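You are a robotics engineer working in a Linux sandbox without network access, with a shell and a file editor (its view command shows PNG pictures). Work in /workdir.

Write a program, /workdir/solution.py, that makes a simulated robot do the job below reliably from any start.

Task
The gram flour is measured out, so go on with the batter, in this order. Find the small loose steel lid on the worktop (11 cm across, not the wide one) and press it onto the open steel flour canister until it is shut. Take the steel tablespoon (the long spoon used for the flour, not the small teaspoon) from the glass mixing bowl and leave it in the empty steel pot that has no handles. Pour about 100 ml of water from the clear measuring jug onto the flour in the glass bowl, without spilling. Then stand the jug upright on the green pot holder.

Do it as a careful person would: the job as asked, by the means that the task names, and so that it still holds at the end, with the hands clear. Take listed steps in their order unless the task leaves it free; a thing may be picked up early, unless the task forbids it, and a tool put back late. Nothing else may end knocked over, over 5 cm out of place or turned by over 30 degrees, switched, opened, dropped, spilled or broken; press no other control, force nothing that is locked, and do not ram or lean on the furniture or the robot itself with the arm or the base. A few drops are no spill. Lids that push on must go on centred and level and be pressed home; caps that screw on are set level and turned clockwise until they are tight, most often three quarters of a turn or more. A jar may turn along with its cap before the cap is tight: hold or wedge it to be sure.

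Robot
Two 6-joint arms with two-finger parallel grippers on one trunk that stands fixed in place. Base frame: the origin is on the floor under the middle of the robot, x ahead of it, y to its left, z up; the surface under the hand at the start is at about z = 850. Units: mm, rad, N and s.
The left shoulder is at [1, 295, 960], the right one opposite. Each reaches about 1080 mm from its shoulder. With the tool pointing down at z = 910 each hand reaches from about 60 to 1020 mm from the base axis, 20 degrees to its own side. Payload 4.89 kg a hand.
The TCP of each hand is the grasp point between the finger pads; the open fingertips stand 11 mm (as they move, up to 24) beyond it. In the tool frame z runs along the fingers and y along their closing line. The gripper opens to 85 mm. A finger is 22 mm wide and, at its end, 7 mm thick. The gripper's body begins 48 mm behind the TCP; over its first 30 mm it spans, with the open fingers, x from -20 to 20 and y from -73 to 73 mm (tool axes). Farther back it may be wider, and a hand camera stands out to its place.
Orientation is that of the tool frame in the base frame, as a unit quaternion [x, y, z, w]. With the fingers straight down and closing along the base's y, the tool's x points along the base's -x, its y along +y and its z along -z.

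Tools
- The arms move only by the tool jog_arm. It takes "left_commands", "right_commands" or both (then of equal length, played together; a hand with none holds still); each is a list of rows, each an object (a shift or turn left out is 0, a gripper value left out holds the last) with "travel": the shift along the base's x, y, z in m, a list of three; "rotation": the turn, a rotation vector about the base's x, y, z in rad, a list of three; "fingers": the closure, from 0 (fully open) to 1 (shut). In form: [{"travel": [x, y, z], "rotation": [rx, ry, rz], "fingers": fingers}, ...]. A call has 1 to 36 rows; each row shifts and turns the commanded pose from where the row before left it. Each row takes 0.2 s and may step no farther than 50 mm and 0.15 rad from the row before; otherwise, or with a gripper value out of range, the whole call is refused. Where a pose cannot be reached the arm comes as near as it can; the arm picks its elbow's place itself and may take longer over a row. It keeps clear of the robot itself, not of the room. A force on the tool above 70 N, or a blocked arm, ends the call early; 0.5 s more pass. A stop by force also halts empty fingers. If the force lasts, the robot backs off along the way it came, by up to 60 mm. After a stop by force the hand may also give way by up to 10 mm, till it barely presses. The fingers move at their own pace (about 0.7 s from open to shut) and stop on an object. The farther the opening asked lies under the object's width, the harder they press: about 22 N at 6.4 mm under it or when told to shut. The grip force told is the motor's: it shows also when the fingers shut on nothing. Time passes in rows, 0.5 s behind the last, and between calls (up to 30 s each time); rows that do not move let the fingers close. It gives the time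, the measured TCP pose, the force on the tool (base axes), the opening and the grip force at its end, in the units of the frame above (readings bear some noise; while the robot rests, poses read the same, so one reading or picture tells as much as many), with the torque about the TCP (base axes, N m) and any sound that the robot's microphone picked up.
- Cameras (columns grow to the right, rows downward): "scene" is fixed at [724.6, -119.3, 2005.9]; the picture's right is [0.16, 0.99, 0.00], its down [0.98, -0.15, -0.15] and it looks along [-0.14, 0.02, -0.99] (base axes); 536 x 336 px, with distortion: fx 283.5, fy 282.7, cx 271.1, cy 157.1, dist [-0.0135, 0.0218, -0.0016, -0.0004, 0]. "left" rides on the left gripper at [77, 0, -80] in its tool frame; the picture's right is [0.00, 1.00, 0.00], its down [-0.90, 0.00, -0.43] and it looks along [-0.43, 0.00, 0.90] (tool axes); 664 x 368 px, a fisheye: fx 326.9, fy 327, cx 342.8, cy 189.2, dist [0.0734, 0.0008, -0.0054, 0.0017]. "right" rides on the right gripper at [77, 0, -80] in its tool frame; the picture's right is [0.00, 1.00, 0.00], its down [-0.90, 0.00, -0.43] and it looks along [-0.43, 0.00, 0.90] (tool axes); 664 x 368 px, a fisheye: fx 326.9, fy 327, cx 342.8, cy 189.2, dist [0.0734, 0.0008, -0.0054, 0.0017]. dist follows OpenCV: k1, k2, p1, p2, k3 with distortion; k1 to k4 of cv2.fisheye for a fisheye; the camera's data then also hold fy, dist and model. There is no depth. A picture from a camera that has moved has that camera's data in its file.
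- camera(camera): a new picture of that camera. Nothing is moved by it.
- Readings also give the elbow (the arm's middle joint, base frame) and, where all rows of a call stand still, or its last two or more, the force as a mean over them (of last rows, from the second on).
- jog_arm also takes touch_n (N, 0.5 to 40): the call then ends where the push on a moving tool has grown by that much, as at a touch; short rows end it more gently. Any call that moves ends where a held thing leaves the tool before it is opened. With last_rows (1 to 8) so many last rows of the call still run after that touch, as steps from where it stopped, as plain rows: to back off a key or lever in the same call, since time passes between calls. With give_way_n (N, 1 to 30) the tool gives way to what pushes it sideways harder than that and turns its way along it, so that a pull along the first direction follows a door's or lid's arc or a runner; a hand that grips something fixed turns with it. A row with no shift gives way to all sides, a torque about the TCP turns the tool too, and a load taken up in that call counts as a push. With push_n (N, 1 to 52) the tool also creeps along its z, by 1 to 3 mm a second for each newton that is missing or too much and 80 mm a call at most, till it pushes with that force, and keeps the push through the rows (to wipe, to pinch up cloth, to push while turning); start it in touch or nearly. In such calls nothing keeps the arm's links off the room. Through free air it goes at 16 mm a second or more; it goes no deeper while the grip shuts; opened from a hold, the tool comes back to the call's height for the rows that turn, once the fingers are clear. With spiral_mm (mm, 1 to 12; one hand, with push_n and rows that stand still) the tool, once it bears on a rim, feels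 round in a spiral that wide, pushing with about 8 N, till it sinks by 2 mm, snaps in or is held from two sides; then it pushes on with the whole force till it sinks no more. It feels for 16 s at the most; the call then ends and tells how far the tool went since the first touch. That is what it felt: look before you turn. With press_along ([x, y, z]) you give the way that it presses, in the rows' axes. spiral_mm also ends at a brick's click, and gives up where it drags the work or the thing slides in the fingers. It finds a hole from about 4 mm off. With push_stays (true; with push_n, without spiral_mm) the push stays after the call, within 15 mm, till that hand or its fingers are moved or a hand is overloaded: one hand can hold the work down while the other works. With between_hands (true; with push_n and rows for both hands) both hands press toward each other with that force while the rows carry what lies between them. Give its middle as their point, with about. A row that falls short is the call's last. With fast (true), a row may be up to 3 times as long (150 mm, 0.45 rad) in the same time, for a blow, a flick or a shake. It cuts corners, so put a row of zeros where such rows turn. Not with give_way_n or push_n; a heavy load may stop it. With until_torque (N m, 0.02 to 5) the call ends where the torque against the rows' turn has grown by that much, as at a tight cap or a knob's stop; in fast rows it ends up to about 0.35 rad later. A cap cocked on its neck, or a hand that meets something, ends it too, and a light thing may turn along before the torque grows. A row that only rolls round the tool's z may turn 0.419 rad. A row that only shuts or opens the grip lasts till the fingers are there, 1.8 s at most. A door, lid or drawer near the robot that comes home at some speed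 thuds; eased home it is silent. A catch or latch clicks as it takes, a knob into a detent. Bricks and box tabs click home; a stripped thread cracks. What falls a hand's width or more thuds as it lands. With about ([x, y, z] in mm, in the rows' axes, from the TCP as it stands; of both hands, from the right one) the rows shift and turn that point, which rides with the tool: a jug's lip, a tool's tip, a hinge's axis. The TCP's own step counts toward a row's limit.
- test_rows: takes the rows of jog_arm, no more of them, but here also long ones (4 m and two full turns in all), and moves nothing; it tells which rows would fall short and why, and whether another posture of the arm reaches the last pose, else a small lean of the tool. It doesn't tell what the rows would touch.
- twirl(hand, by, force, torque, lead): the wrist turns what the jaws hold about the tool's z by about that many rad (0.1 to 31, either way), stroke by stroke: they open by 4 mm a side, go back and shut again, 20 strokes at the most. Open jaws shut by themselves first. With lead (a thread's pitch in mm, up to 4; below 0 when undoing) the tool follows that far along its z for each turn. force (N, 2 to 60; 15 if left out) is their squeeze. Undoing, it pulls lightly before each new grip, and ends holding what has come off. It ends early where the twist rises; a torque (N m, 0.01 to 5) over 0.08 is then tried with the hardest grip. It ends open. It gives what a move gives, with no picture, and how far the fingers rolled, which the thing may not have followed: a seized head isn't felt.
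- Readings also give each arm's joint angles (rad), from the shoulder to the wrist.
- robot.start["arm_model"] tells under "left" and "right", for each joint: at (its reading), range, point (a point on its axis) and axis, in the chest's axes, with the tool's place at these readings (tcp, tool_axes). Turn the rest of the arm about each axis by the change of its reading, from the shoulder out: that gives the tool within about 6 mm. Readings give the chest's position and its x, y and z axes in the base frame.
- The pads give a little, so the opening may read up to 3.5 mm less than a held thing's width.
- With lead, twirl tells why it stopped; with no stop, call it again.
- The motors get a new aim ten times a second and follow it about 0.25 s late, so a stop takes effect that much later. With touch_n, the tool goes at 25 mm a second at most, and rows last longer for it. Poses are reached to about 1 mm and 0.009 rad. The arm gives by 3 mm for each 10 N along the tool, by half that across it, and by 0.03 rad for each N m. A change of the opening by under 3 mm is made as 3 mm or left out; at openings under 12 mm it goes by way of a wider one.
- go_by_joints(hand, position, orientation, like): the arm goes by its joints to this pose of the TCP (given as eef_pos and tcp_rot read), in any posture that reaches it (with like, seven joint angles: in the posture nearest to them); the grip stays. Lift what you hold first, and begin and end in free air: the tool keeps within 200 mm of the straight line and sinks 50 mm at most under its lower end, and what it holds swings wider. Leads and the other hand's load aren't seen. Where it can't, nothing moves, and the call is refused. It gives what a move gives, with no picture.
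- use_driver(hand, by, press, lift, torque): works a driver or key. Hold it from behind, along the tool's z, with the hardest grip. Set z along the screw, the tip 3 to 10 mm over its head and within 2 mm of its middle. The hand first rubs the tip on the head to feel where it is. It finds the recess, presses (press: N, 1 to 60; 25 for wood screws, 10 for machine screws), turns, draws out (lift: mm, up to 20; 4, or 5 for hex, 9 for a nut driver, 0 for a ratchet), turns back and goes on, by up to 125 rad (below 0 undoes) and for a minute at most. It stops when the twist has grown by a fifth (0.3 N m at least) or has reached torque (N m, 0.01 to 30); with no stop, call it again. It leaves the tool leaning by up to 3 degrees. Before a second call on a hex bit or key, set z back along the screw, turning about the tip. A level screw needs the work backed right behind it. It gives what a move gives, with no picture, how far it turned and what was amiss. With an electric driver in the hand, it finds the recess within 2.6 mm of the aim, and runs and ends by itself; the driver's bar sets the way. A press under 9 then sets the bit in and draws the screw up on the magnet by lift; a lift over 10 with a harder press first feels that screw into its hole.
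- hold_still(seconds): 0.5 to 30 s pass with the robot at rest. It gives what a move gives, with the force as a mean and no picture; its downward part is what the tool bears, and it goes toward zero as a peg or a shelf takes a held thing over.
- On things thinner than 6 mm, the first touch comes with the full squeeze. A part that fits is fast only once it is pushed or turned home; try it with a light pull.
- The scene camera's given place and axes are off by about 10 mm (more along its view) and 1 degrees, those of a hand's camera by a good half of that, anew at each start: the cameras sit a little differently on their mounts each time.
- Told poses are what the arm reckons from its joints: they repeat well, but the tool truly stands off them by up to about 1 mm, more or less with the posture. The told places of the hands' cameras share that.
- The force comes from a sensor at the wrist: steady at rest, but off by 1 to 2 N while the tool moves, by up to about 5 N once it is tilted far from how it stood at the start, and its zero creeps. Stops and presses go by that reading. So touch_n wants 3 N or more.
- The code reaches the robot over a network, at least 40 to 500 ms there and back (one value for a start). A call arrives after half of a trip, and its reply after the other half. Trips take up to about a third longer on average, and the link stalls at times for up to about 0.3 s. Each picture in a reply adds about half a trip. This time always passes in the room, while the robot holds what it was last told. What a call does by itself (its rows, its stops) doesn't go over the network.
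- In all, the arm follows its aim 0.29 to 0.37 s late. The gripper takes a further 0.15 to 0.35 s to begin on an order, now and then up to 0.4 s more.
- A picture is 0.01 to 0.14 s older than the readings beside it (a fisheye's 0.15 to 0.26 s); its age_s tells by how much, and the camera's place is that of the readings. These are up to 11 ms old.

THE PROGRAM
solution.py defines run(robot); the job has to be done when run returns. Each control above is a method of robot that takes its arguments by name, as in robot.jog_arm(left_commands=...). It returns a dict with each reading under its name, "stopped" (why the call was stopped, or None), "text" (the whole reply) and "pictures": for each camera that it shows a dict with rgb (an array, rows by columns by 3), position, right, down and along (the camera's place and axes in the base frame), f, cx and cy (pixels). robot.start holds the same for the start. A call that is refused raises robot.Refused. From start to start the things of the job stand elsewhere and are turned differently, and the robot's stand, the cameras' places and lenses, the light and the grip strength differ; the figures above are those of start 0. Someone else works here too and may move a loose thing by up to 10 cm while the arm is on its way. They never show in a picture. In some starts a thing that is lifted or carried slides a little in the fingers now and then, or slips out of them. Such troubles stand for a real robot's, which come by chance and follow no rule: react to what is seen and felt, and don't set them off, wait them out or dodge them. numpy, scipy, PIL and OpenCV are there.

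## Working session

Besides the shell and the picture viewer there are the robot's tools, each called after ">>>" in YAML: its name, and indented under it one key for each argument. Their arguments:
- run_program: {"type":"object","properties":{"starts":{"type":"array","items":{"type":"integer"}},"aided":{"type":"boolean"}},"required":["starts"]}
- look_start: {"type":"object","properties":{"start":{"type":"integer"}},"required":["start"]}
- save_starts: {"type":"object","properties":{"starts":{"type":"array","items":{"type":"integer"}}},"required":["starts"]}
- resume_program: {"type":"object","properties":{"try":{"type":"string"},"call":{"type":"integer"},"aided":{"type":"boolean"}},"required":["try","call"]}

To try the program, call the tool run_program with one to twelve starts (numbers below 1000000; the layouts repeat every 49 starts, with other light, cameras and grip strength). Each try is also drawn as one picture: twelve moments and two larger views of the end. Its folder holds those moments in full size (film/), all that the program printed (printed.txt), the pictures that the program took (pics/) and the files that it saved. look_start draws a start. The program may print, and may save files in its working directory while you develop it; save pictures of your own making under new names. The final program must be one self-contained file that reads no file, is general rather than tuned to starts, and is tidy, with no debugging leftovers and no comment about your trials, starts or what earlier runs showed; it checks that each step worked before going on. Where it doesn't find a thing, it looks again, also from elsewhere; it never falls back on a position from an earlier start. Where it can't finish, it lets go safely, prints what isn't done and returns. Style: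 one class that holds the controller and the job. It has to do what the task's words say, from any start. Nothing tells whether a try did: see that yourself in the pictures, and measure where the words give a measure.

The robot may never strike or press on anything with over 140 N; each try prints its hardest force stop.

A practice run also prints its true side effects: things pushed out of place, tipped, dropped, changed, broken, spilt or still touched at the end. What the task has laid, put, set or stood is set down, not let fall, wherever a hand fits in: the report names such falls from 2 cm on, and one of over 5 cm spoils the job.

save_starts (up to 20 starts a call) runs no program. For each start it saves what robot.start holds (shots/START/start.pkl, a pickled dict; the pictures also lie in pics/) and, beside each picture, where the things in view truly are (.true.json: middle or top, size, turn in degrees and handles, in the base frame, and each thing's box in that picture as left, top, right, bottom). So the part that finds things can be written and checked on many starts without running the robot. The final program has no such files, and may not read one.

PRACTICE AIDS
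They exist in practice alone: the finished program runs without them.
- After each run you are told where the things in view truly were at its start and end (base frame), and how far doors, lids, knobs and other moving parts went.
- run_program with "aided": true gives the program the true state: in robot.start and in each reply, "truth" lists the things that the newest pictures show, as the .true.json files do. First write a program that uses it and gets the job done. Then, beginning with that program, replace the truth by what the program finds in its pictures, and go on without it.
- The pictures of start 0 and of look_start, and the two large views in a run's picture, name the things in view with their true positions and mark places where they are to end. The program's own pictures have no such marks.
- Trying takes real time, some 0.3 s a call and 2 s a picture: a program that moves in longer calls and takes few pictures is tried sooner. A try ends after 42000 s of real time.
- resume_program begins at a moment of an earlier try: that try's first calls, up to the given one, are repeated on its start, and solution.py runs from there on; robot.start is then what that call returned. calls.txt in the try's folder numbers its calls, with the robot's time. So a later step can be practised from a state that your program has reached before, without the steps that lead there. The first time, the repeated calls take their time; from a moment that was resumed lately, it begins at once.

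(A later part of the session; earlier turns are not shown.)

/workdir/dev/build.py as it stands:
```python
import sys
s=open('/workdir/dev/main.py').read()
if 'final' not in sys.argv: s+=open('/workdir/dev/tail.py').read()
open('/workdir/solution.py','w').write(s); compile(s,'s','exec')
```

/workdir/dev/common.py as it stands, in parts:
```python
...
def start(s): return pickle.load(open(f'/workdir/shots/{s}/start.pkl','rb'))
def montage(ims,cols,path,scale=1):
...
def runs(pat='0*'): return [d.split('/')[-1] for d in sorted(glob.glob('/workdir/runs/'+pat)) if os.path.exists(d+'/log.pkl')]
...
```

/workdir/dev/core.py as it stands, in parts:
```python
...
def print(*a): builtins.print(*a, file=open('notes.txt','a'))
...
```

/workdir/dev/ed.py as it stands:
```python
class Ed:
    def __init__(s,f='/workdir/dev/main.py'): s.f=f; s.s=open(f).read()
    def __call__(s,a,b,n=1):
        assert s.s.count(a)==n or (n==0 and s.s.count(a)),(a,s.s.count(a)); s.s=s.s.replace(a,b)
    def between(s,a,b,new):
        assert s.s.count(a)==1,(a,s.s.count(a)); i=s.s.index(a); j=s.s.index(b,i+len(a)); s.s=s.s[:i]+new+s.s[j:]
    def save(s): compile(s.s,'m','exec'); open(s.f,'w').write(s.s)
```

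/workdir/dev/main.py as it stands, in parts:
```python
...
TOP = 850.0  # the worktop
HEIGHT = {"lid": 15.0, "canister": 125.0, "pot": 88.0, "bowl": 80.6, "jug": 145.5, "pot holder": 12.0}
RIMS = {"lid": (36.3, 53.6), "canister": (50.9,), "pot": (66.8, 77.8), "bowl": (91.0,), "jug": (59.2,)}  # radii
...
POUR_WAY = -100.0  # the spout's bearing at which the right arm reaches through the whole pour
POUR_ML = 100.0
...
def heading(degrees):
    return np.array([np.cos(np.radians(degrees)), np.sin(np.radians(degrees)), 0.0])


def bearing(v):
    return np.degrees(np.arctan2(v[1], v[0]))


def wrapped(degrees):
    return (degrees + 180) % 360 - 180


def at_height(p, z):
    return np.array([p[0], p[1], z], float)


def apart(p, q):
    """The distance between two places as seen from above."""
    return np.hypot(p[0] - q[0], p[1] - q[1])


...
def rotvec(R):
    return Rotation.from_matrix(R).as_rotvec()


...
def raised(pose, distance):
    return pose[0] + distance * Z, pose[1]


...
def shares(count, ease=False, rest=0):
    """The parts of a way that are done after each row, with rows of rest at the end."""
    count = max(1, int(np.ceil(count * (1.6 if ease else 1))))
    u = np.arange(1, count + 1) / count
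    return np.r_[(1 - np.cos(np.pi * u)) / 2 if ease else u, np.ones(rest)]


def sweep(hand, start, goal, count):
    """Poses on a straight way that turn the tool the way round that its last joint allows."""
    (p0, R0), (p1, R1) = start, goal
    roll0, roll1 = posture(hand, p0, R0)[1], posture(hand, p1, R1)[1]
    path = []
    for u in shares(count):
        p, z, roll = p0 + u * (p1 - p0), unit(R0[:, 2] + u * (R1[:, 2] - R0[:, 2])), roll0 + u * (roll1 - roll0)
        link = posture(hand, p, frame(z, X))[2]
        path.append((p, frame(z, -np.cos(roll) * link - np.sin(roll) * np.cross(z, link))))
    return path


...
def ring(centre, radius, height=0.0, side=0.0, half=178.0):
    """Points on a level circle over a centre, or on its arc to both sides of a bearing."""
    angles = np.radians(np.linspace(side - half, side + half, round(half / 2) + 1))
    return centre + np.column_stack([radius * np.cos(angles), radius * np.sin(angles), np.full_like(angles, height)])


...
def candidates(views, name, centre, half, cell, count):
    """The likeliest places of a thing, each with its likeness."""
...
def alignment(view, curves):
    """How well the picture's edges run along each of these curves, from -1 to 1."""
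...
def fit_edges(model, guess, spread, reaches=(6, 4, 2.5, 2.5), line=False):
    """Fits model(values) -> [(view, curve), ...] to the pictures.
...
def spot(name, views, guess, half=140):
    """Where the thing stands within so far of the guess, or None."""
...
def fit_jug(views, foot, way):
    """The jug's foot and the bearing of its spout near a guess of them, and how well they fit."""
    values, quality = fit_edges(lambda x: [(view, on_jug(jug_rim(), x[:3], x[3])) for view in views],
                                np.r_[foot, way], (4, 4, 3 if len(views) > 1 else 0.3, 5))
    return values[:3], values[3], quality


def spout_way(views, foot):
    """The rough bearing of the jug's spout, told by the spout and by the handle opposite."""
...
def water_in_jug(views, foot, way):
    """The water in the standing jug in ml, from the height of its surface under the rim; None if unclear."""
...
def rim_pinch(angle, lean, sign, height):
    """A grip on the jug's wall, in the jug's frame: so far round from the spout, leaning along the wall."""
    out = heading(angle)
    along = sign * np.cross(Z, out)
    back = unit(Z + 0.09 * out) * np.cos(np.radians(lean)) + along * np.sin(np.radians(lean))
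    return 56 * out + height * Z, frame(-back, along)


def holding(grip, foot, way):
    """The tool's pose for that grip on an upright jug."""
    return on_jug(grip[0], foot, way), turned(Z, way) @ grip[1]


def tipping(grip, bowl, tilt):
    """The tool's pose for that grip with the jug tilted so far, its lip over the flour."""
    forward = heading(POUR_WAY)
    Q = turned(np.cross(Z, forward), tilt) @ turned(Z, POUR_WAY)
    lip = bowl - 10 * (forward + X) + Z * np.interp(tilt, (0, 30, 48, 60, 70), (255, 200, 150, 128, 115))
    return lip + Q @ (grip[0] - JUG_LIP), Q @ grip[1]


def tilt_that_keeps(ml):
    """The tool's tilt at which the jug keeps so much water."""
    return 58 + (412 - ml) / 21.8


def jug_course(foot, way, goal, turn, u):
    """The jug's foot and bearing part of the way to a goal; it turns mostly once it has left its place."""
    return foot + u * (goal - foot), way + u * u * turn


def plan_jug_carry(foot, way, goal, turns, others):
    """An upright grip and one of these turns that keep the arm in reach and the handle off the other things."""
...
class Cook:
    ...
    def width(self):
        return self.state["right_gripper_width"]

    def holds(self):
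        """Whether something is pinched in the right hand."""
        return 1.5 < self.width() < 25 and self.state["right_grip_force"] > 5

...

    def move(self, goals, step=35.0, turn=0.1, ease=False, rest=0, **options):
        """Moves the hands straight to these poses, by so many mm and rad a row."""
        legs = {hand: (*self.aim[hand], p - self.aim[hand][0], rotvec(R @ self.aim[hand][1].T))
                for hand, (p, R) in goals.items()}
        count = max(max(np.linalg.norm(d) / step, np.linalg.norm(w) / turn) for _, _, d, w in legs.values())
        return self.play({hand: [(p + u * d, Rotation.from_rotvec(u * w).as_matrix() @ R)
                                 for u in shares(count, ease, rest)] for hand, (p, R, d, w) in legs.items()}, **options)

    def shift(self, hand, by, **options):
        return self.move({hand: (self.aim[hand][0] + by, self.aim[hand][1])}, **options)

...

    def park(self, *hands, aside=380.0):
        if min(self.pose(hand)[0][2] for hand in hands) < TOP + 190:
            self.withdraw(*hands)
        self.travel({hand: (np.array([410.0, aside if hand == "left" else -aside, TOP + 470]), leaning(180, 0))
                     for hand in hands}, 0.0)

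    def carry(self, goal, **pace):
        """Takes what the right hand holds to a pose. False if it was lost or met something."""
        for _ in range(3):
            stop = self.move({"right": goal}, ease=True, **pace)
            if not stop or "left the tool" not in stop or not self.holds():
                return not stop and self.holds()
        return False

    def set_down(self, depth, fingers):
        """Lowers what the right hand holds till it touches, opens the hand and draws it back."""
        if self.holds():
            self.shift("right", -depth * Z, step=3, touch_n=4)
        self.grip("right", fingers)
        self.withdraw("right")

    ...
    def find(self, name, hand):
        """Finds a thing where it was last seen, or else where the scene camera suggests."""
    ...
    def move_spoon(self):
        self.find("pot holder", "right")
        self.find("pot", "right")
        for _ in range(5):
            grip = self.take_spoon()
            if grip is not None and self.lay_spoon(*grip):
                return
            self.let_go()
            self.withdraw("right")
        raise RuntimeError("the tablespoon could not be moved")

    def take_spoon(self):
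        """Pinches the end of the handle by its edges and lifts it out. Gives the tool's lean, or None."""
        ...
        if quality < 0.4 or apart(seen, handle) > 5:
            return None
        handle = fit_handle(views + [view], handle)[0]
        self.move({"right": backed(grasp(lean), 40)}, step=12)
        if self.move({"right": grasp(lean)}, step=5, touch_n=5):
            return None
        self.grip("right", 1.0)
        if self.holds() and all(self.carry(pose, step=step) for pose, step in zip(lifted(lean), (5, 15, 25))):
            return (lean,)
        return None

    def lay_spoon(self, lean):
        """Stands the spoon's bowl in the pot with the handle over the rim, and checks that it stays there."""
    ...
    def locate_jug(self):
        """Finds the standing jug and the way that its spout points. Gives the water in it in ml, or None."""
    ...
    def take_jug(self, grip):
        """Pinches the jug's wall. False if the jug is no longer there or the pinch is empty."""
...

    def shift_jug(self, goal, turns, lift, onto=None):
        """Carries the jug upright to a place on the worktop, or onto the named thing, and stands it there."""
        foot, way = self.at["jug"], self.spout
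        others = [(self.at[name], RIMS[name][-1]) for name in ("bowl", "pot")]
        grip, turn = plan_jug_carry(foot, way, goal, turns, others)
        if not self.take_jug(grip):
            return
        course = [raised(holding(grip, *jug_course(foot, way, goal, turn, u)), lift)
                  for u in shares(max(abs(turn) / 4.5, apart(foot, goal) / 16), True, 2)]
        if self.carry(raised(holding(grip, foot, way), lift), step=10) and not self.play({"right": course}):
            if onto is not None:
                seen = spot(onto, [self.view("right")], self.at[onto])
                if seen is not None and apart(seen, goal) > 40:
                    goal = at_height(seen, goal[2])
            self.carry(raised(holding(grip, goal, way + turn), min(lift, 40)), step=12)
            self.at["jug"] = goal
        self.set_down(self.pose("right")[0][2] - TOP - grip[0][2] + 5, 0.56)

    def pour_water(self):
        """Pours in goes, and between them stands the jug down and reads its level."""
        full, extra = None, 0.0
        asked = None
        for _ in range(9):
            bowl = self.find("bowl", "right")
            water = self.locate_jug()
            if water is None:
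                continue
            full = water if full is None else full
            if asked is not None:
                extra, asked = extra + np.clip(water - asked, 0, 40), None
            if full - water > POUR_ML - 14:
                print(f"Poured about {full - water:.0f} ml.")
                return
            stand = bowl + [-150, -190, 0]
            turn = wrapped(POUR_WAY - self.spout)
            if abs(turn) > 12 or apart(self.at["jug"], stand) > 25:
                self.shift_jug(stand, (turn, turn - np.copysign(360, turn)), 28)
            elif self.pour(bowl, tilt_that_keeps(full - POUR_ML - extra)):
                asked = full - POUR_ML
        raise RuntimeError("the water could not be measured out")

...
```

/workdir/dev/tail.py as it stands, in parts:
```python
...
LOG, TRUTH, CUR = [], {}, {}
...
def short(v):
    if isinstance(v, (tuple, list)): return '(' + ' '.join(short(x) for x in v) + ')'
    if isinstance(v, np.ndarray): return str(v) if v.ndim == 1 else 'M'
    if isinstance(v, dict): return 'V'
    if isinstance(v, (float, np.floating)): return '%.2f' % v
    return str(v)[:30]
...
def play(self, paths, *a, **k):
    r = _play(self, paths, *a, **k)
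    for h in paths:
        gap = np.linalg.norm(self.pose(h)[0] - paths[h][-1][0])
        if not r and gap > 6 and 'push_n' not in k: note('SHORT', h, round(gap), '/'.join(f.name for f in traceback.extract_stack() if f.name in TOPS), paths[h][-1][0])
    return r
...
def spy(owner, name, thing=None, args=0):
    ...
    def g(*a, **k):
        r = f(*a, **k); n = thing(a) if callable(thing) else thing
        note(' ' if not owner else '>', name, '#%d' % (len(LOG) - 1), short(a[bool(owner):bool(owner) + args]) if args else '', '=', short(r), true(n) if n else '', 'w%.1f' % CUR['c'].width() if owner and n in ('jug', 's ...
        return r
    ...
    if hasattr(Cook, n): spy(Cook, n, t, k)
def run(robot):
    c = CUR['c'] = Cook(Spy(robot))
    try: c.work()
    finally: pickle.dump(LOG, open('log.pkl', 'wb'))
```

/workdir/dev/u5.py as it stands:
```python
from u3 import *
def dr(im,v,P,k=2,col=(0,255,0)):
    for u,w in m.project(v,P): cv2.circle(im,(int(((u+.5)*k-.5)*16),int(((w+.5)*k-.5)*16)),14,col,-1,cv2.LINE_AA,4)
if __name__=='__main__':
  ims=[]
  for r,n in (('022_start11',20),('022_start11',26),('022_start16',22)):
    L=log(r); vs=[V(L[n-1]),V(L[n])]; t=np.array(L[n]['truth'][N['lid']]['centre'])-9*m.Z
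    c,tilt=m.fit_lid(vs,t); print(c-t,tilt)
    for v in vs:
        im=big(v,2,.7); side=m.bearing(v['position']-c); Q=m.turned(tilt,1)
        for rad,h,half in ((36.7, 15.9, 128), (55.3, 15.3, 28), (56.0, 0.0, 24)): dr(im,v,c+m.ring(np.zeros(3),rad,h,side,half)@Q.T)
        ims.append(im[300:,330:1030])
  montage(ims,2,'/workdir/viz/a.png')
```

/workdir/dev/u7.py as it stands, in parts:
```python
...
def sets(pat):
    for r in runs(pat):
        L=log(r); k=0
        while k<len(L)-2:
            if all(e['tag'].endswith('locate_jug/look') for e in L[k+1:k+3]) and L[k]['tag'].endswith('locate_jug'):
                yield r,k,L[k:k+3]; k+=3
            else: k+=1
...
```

View /workdir/viz/a.png

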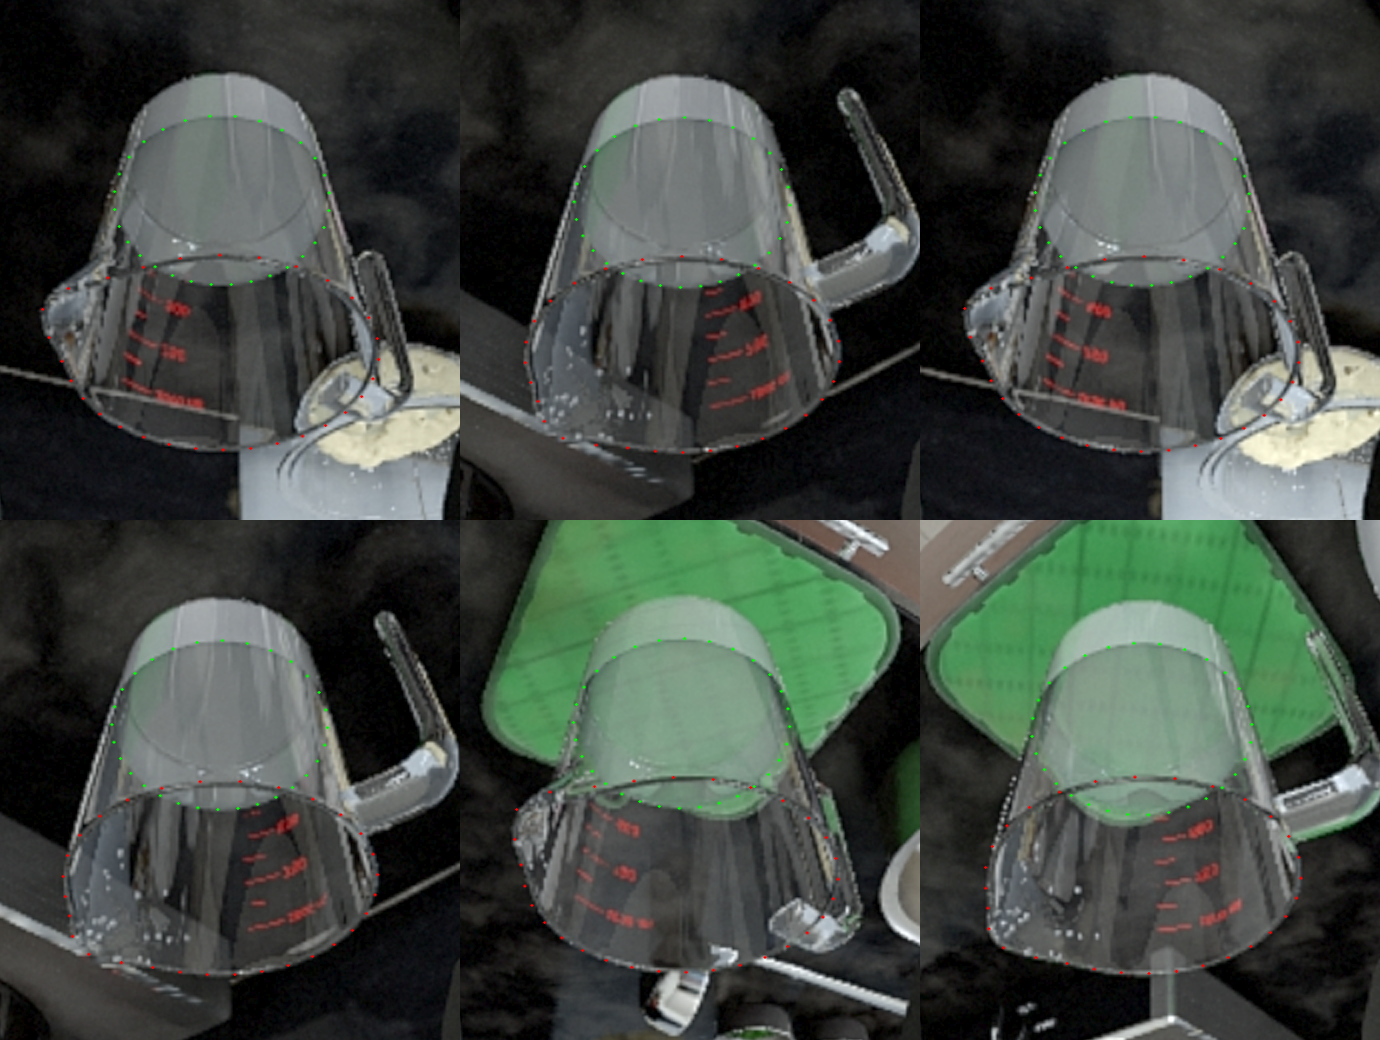

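```bash
cd /workdir/dev; cat > u8.py <<'E'
from u7 import *
import sys
ims=[]
for r,k,es in sets('022*'):
    vs=[V(e) for e in es]; f0=es[0]['at']['jug']; foot,way,q=m.fit_jug(vs,f0,m.spout_way(vs,f0)); foot=m.at_height(foot,f0[2]); out=[]
    for v in vs[1:]:
        side=m.bearing(v['position']-foot)
        b,qb=m.fit_edges(lambda x:[(v,m.ring(m.at_height(x,foot[2]),48,3.1,side,72))],foot[:2],(4,4),(4,2.5,2.5)); b=m.at_height(b,foot[2])
        lv=np.arange(20,110,.5); sc=m.alignment(v,np.array([m.ring(b,47.8+.073*l,l) for l in lv])); l0=lv[sc.argmax()]
        ls=[m.fit_edges(lambda x:[(v,m.ring(b,47.8+.073*x[0],x[0],side+s,h))],[l0],[3],(3,2.5)) for s,h in((0,178),(0,60),(180,60))]
        out+=['|','%.1f %.1f q%.2f'%((b-foot)@m.heading(side),(b-foot)@m.heading(side+90),qb),'L %.1f q%.2f near %.1f (%.2f) far %.1f'%(ls[0][0][0],ls[0][1],ls[1][0][0],ls[1][1],ls[2][0][0]),'m%.2f'%(sc.max()-sc[abs(lv-l0)>5].max())]
        if r.endswith('19') and k<70:
            im=big(v,3,.7); dr(im,v,m.ring(b,47.8+.073*ls[0][0][0],ls[0][0][0])[::3],3); dr(im,v,m.ring(b,48,3.1,side,72)[::2],3,col=(255,0,0)); ims.append(im[160:560,810:1260])
    print(r[4:],k,*out)
montage(ims,3,'/workdir/viz/a.png')
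E
python3 u8.py
```

```text
start11 72 | 2.6 0.3 q0.89 L 61.0 q0.73 near 61.3 (0.72) far 60.9 m0.21 | 2.1 1.1 q0.75 L 61.1 q0.78 near 61.2 (0.85) far 61.1 m0.27
start11 80 | 3.1 0.2 q0.99 L 60.9 q0.74 near 61.2 (0.74) far 60.8 m0.22 | 2.8 1.4 q0.75 L 60.9 q0.74 near 61.2 (0.86) far 60.9 m0.28
start11 89 | 2.5 0.1 q0.89 L 60.9 q0.70 near 61.1 (0.74) far 60.8 m0.19 | 2.5 0.9 q0.78 L 61.0 q0.72 near 61.2 (0.86) far 61.0 m0.27
start11 100 | 1.6 0.1 q0.83 L 47.7 q0.61 near 47.5 (0.68) far 47.7 m0.12 | 2.0 0.3 q0.81 L 47.7 q0.74 near 47.7 (0.81) far 47.7 m0.23
start11 107 | 2.1 0.1 q0.89 L 47.6 q0.58 near 47.4 (0.69) far 47.8 m0.14 | 1.8 0.3 q0.75 L 47.7 q0.72 near 47.6 (0.84) far 47.6 m0.25
start11 116 | 3.5 -1.4 q0.96 L 47.7 q0.69 near 48.1 (0.86) far 47.3 m0.11 | 4.1 1.1 q0.92 L 47.9 q0.62 near 48.1 (0.94) far 47.7 m0.12
start16 58 | 2.5 -0.5 q0.91 L 61.9 q0.69 near 62.0 (0.74) far 61.8 m0.25 | 1.2 0.5 q0.99 L 62.1 q0.71 near 62.4 (0.77) far 62.0 m0.22
start16 66 | 2.7 -0.5 q0.86 L 61.9 q0.80 near 61.9 (0.83) far 61.8 m0.33 | 1.9 0.7 q0.94 L 61.9 q0.71 near 61.9 (0.77) far 61.9 m0.27
start16 77 | 3.4 -0.4 q0.89 L 49.0 q0.71 near 48.9 (0.78) far 49.1 m0.28 | 2.5 0.9 q0.99 L 49.4 q0.64 near 49.3 (0.75) far 49.5 m0.21
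start16 84 | 2.2 -0.3 q0.89 L 49.1 q0.71 near 49.1 (0.75) far 49.3 m0.27 | 1.5 0.5 q0.99 L 49.2 q0.67 near 49.2 (0.75) far 49.2 m0.17
start16 93 | 2.2 0.9 q0.95 L 48.8 q0.63 near 48.4 (0.96) far 49.1 m0.13 | 0.9 0.5 q0.97 L 48.0 q0.68 near 47.9 (0.87) far 48.4 m0.12
start19 46 | 1.3 0.4 q0.83 L 49.4 q0.72 near 48.5 (0.82) far 49.7 m0.26 | 0.5 0.8 q0.99 L 49.4 q0.71 near 48.6 (0.86) far 49.9 m0.25
start19 54 | 2.6 -0.9 q0.94 L 49.2 q0.77 near 48.8 (0.82) far 49.5 m0.24 | 2.2 0.9 q0.99 L 49.4 q0.71 near 48.6 (0.77) far 49.9 m0.24
start19 65 | 2.1 -0.7 q0.99 L 37.0 q0.71 near 37.3 (0.77) far 37.3 m0.16 | 1.2 1.0 q0.99 L 37.7 q0.64 near 37.0 (0.73) far 38.5 m0.18
start19 72 | 2.1 -0.8 q0.94 L 37.1 q0.73 near 37.2 (0.79) far 37.6 m0.18 | 1.4 1.1 q0.99 L 37.3 q0.60 near 37.0 (0.70) far 38.7 m0.18
start19 81 | 0.7 -1.1 q0.95 L 33.8 q0.68 near 36.1 (0.85) far 33.3 m0.11 | 1.1 -1.3 q0.97 L 36.1 q0.47 near 36.5 (0.76) far 33.7 m0.10
```

View /workdir/viz/a.png

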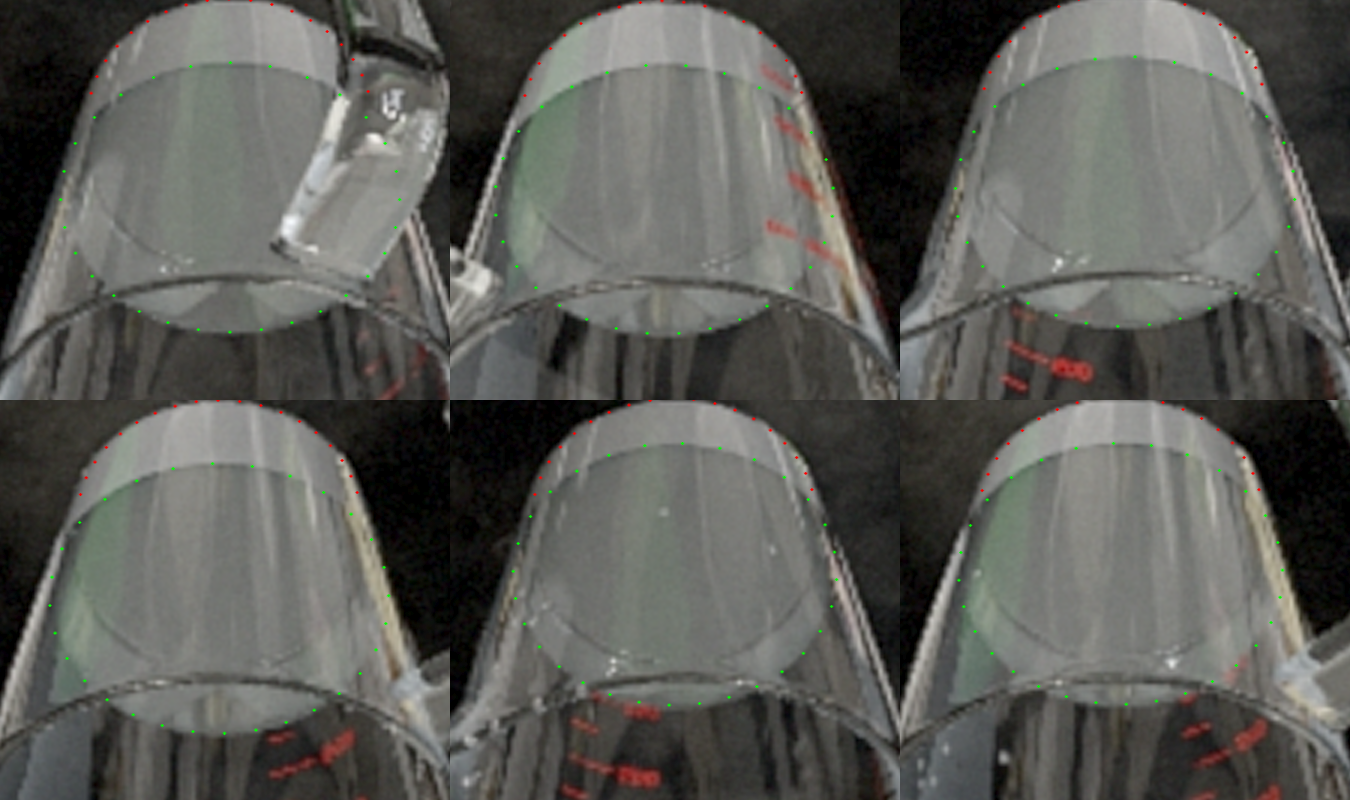

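```bash
cd /workdir/dev; python3 - <<'E'
from ed import Ed
rep=Ed()
rep.between('def water_in_jug(','# Planning grips','''def water_in_jug(views, foot):
    """The water in the standing jug in ml, from the height of its surface over its floor; None if unclear."""
    floor, depths = 3.1, []

    def bore(level):
        return 47.8 + 0.073 * level

    for view in views:
        side = bearing(view["position"] - foot)
        base, sure = fit_edges(lambda x: [(view, ring(at_height(x, foot[2]), bore(floor), floor, side, 72))],
                               foot[:2], (4, 4), (5, 2.5, 2.5))
        base, levels = at_height(base, foot[2]), np.arange(20, 110, 0.5)
        score = alignment(view, np.array([ring(base, bore(level), level, side, 120) for level in levels]))
        (level,), clear = fit_edges(lambda x: [(view, ring(base, bore(x[0]), x[0], side, 120))],
                                    [levels[score.argmax()]], [3], (3, 2.5))
        if sure > 0.5 and clear > 0.4:
            depths.append(level)
    if len(depths) < 2 or np.ptp(depths) > 1.6:
        return None
    return np.pi * (bore(np.mean(depths)) ** 3 - bore(floor) ** 3) / (3 * 0.073) / 1000


''')
rep('water_in_jug(views[1:], self.at["jug"], way)','water_in_jug(views[1:], self.at["jug"])')
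rep.save()
E
cat > u8.py <<'E'
from u7 import *
for r,k,es in sets('022*'):
    vs=[V(e) for e in es]; f0=es[0]['at']['jug']; foot,way,q=m.fit_jug(vs,f0,m.spout_way(vs,f0)); foot=m.at_height(foot,f0[2]); w=m.water_in_jug(vs[1:],foot); print(r[9:],w and round(w),end='; ')
print()
ims=[]
for r in runs('022*'):
    L=log(r); S=[e for e in L if e['tag']=='pour_water/pour' and e['cam']=='scene'][-2:]; b=S[0]['at']['bowl']
    print([(round(float(s),2),(p-b).round()) for e in S for s,p in m.candidates([V(e)],'bowl',b,130,2.,1)])
    ims.append(big(pic(S[1]),1,.8)); e=[e for e in L if e['tag']=='stand_jug/shift_jug'][-1]; ims.append(big(pic(e),1,.8)); h=e['at']['pot holder']
    print([(round(float(s),2),(p-h).round()) for s,p in m.candidates([V(e)],'pot holder',h,130,2.,1)], h, e['truth']['pot holder']['centre'],e['truth']['pot holder']['yaw'])
montage(ims,2,'/workdir/viz/a.png')
E
python3 u8.py
```

```text
11 458; 11 458; 11 459; 11 344; 11 344; 11 349; 16 466; 16 464; 16 354; 16 355; 16 350; 19 351; 19 350; 19 256; 19 255; 19 253; 
[(2.19, array([20.,  4.,  0.])), (2.06, array([18.,  2.,  0.]))]
[(0.8, array([-2.,  4.,  0.]))] [ 440.2 -281.   850. ] [431.0, -284.0, 856.0] 119.0
[(2.32, array([ 6., 12.,  0.])), (0.93, array([-100.,  -92.,    0.]))]
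[(0.72, array([ 2., -4.,  0.]))] [ 468.5 -292.8  850. ] [481.0, -292.0, 856.0] -90.0
[(2.42, array([-2., -8.,  0.])), (2.38, array([-2., -8.,  0.]))]
[(0.73, array([-2., -6.,  0.]))] [ 441.5 -353.8  850. ] [443.0, -342.0, 856.0] -17.0
```

View /workdir/viz/a.png

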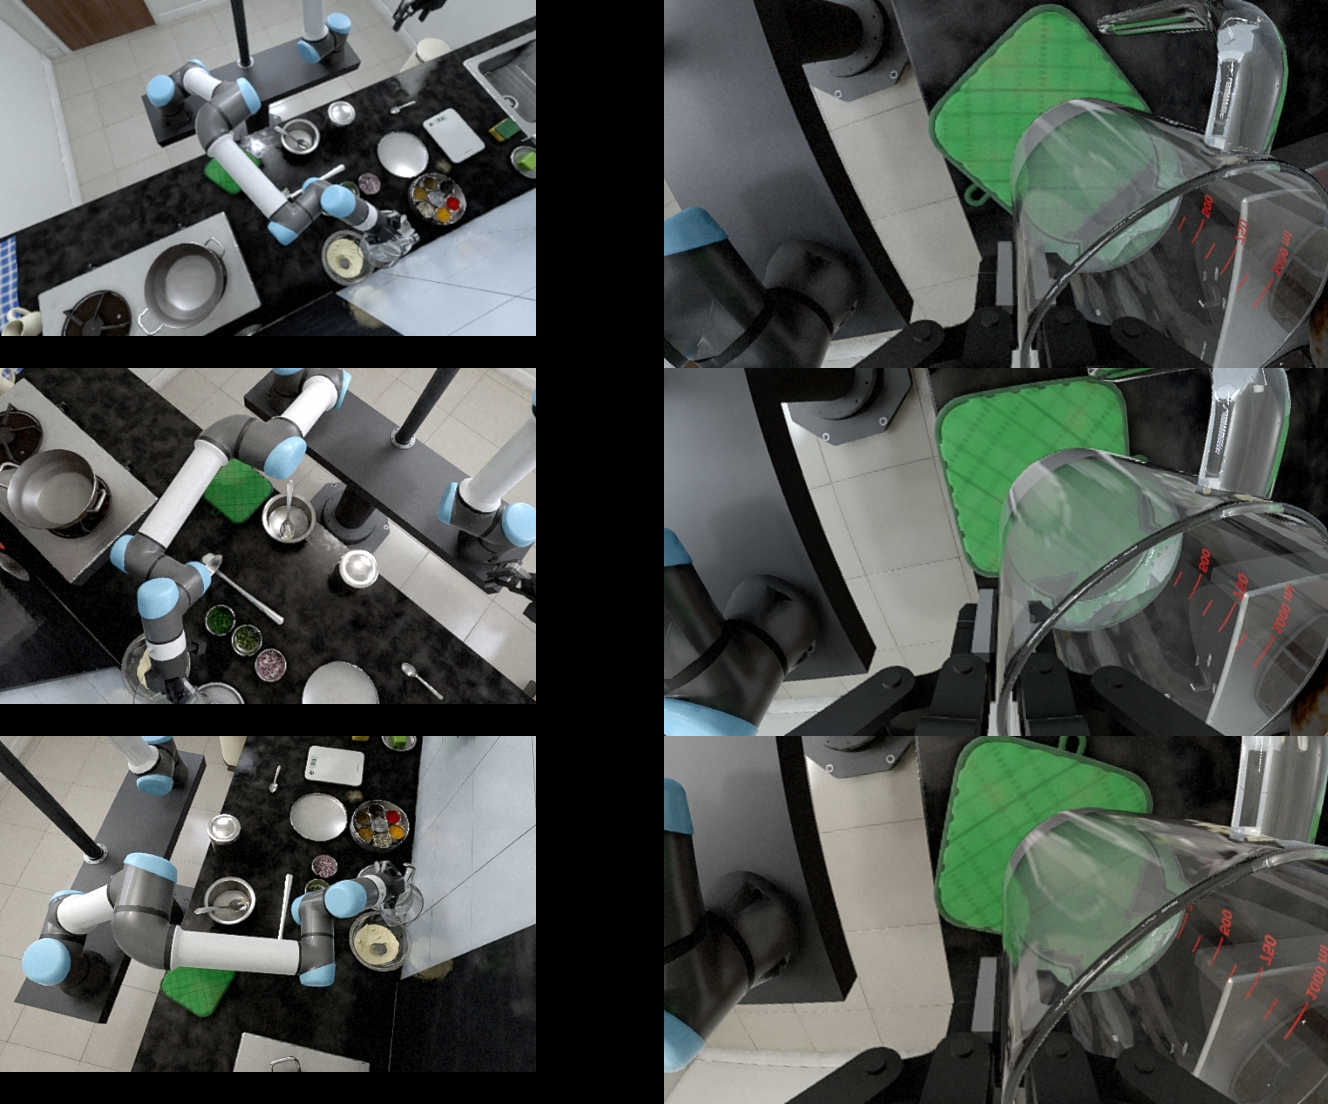

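```bash
cd /workdir/dev; python3 - <<'E'
from ed import Ed
rep=Ed()
rep('''def sweep(hand, start, goal, count):''','''def distance(a, b, step, turn):
    """How many rows of so many mm and rad lie between two poses."""
    return max(np.linalg.norm(b[0] - a[0]) / step, np.linalg.norm(rotvec(b[1] @ a[1].T)) / turn)


def straight(start, goal, parts):
    """The poses at these parts of the straight way from one pose to another."""
    shift, turn = goal[0] - start[0], rotvec(goal[1] @ start[1].T)
    return [(start[0] + u * shift, Rotation.from_rotvec(u * turn).as_matrix() @ start[1]) for u in parts]


def sweep(hand, start, goal, count):''')
rep('def distance(a, b, step, turn):','def rows_between(a, b, step, turn):')
rep.between('''    def move(self, goals,''','''    def shift(self, hand''','''    def move(self, goals, step=35.0, rest=0, **options):
        """Moves the hands straight to these poses, by so many mm a row."""
        parts = shares(max(rows_between(self.aim[hand], goal, step, 0.1) for hand, goal in goals.items()), rest=rest)
        return self.play({hand: straight(self.aim[hand], goal, parts) for hand, goal in goals.items()}, **options)

''')
rep.between('''    def carry(self, goal, **pace):''','''    def set_down(''','''    def carry_along(self, path):
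        """Takes what the right hand holds through these poses. False if it was lost or met something."""
        for _ in range(4):
            stop = self.play({"right": path})
            if not stop or "left the tool" not in stop or not self.holds():
                return not stop and self.holds()
            path = path[np.argmin([rows_between(self.aim["right"], pose, 50, 0.15) for pose in path]):]
        return False

    def carry(self, goal, step, rest=0):
        parts = shares(rows_between(self.aim["right"], goal, step, 0.07), ease=True, rest=rest)
        return self.carry_along(straight(self.aim["right"], goal, parts))

''')
rep('aside=380.0','aside=420.0')
rep('''            grip = self.take_spoon()
            if grip is not None and self.lay_spoon(*grip):''','''            lean = self.take_spoon()
            if lean is not None and self.lay_spoon(lean):''')
rep("            return (lean,)\n","            return lean\n")
rep.between('''    def shift_jug(self''','''def run(robot):''','''    def shift_jug(self, goal, turns, lift, onto=None):
        """Carries the jug upright to a place on the worktop, or onto the named thing, and stands it there."""
        foot, way = self.at["jug"], self.spout
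        others = [(self.at[name], RIMS[name][-1]) for name in ("bowl", "pot")]
        grip, turn = plan_jug_carry(foot, way, goal, turns, others)
        if not self.take_jug(grip):
            return
        course = [raised(holding(grip, *jug_course(foot, way, goal, turn, u)), lift)
                  for u in shares(max(abs(turn) / 4.5, apart(foot, goal) / 16), ease=True, rest=2)]
        if self.carry(raised(holding(grip, foot, way), lift), 10) and self.carry_along(course):
            seen = spot(onto, [self.view("right")], self.at[onto]) if onto else None
            if seen is not None and apart(seen, goal) > 15:
                goal = at_height(seen, goal[2])
                self.carry(raised(holding(grip, goal, way + turn), lift), 12)
            self.carry(raised(holding(grip, goal, way + turn), min(lift, 40)), 12)
            self.at["jug"] = goal
        self.set_down(self.pose("right")[0][2] - TOP - grip[0][2] + 5, 0.56)

    def pour_water(self):
        """Brings the jug to where the arm can pour from, then pours in goes and reads the level after each."""
        bowl = self.find("bowl", "right")
        full, meant, extra = None, None, 0.0
        for _ in range(10):
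            water = self.locate_jug()
            if water is None:
                continue
            full = water if full is None else full
            if full - water > POUR_ML - 13:
                print(f"Poured about {full - water:.0f} ml.")
                return
            if meant is not None:
                extra, meant = extra + np.clip(water - meant, 0, 30), None
            stand, turn = bowl + [-150, -190, 0], wrapped(POUR_WAY - self.spout)
            if abs(turn) > 12 or apart(self.at["jug"], stand) > 25:
                self.shift_jug(stand, (turn, turn - np.copysign(360, turn)), 28)
            elif self.pour(bowl, tilt_that_keeps(full - POUR_ML - extra)):
                meant = full - POUR_ML
            else:
                bowl = self.find("bowl", "right")
        raise RuntimeError("the water could not be measured out")

    def pour(self, bowl, tilt):
        """Tips the jug so far over the bowl and stands it back. False if it was not tipped that far."""
        grip = rim_pinch(-153, 28, 1, 124)
        if not self.take_jug(grip):
            return False
        firm = self.width()
        lifted = raised(holding(grip, self.at["jug"], self.spout), 110)
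        near = (tipping(grip, bowl, 28)[0] - 60 * X + 25 * Z, tipping(grip, bowl, 28)[1])
        way, tipped = [lifted], False
        if self.carry(lifted, 16) and self.carry(near, 16, rest=2):
            way.append(near)
            self.view("right")
            if self.carry(tipping(grip, bowl, 38), 16, rest=1):
                way.append(tipping(grip, bowl, 38))
                self.view("right")
                slack = firm - self.width()  # a jug that has slid down reads thinner and hangs steeper
                if slack < 1.5:
                    tilt -= 0.7 * max(slack, 0)
                    tipped = self.carry_along([tipping(grip, bowl, 38 + u * (tilt - 38))
                                               for u in shares(2 * (tilt - 38), rest=15)])
                    self.info = (tilt, slack, firm - self.width())
        if self.holds():
            for pose in way[::-1] + [raised(lifted, -65)]:
                self.carry(pose, 16)
        self.set_down(55, 0.62)
        return tipped

    def stand_jug(self):
        holder = self.find("pot holder", "right")
        for _ in range(4):
            self.shift_jug(holder + HEIGHT["pot holder"] * Z, range(-90, 91, 30), 110, "pot holder")
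            holder = self.find("pot holder", "right")
            self.locate_jug()
            if apart(self.at["jug"], holder) < 30:
                return
        raise RuntimeError("the jug could not be stood on the pot holder")


''')
rep.save()
t=Ed('/workdir/dev/tail.py')
t("if owner and n in ('jug', 'spoon') else '')","if owner and n in ('jug', 'spoon') else '', short(getattr(CUR['c'], 'info', '')) if name == 'pour' else '')")
t("if not r and gap > 6 and","if not r and gap > (6 if self.lid is None else 10) and")
t.save()
E
python3 build.py
```

```text
(no output)
```

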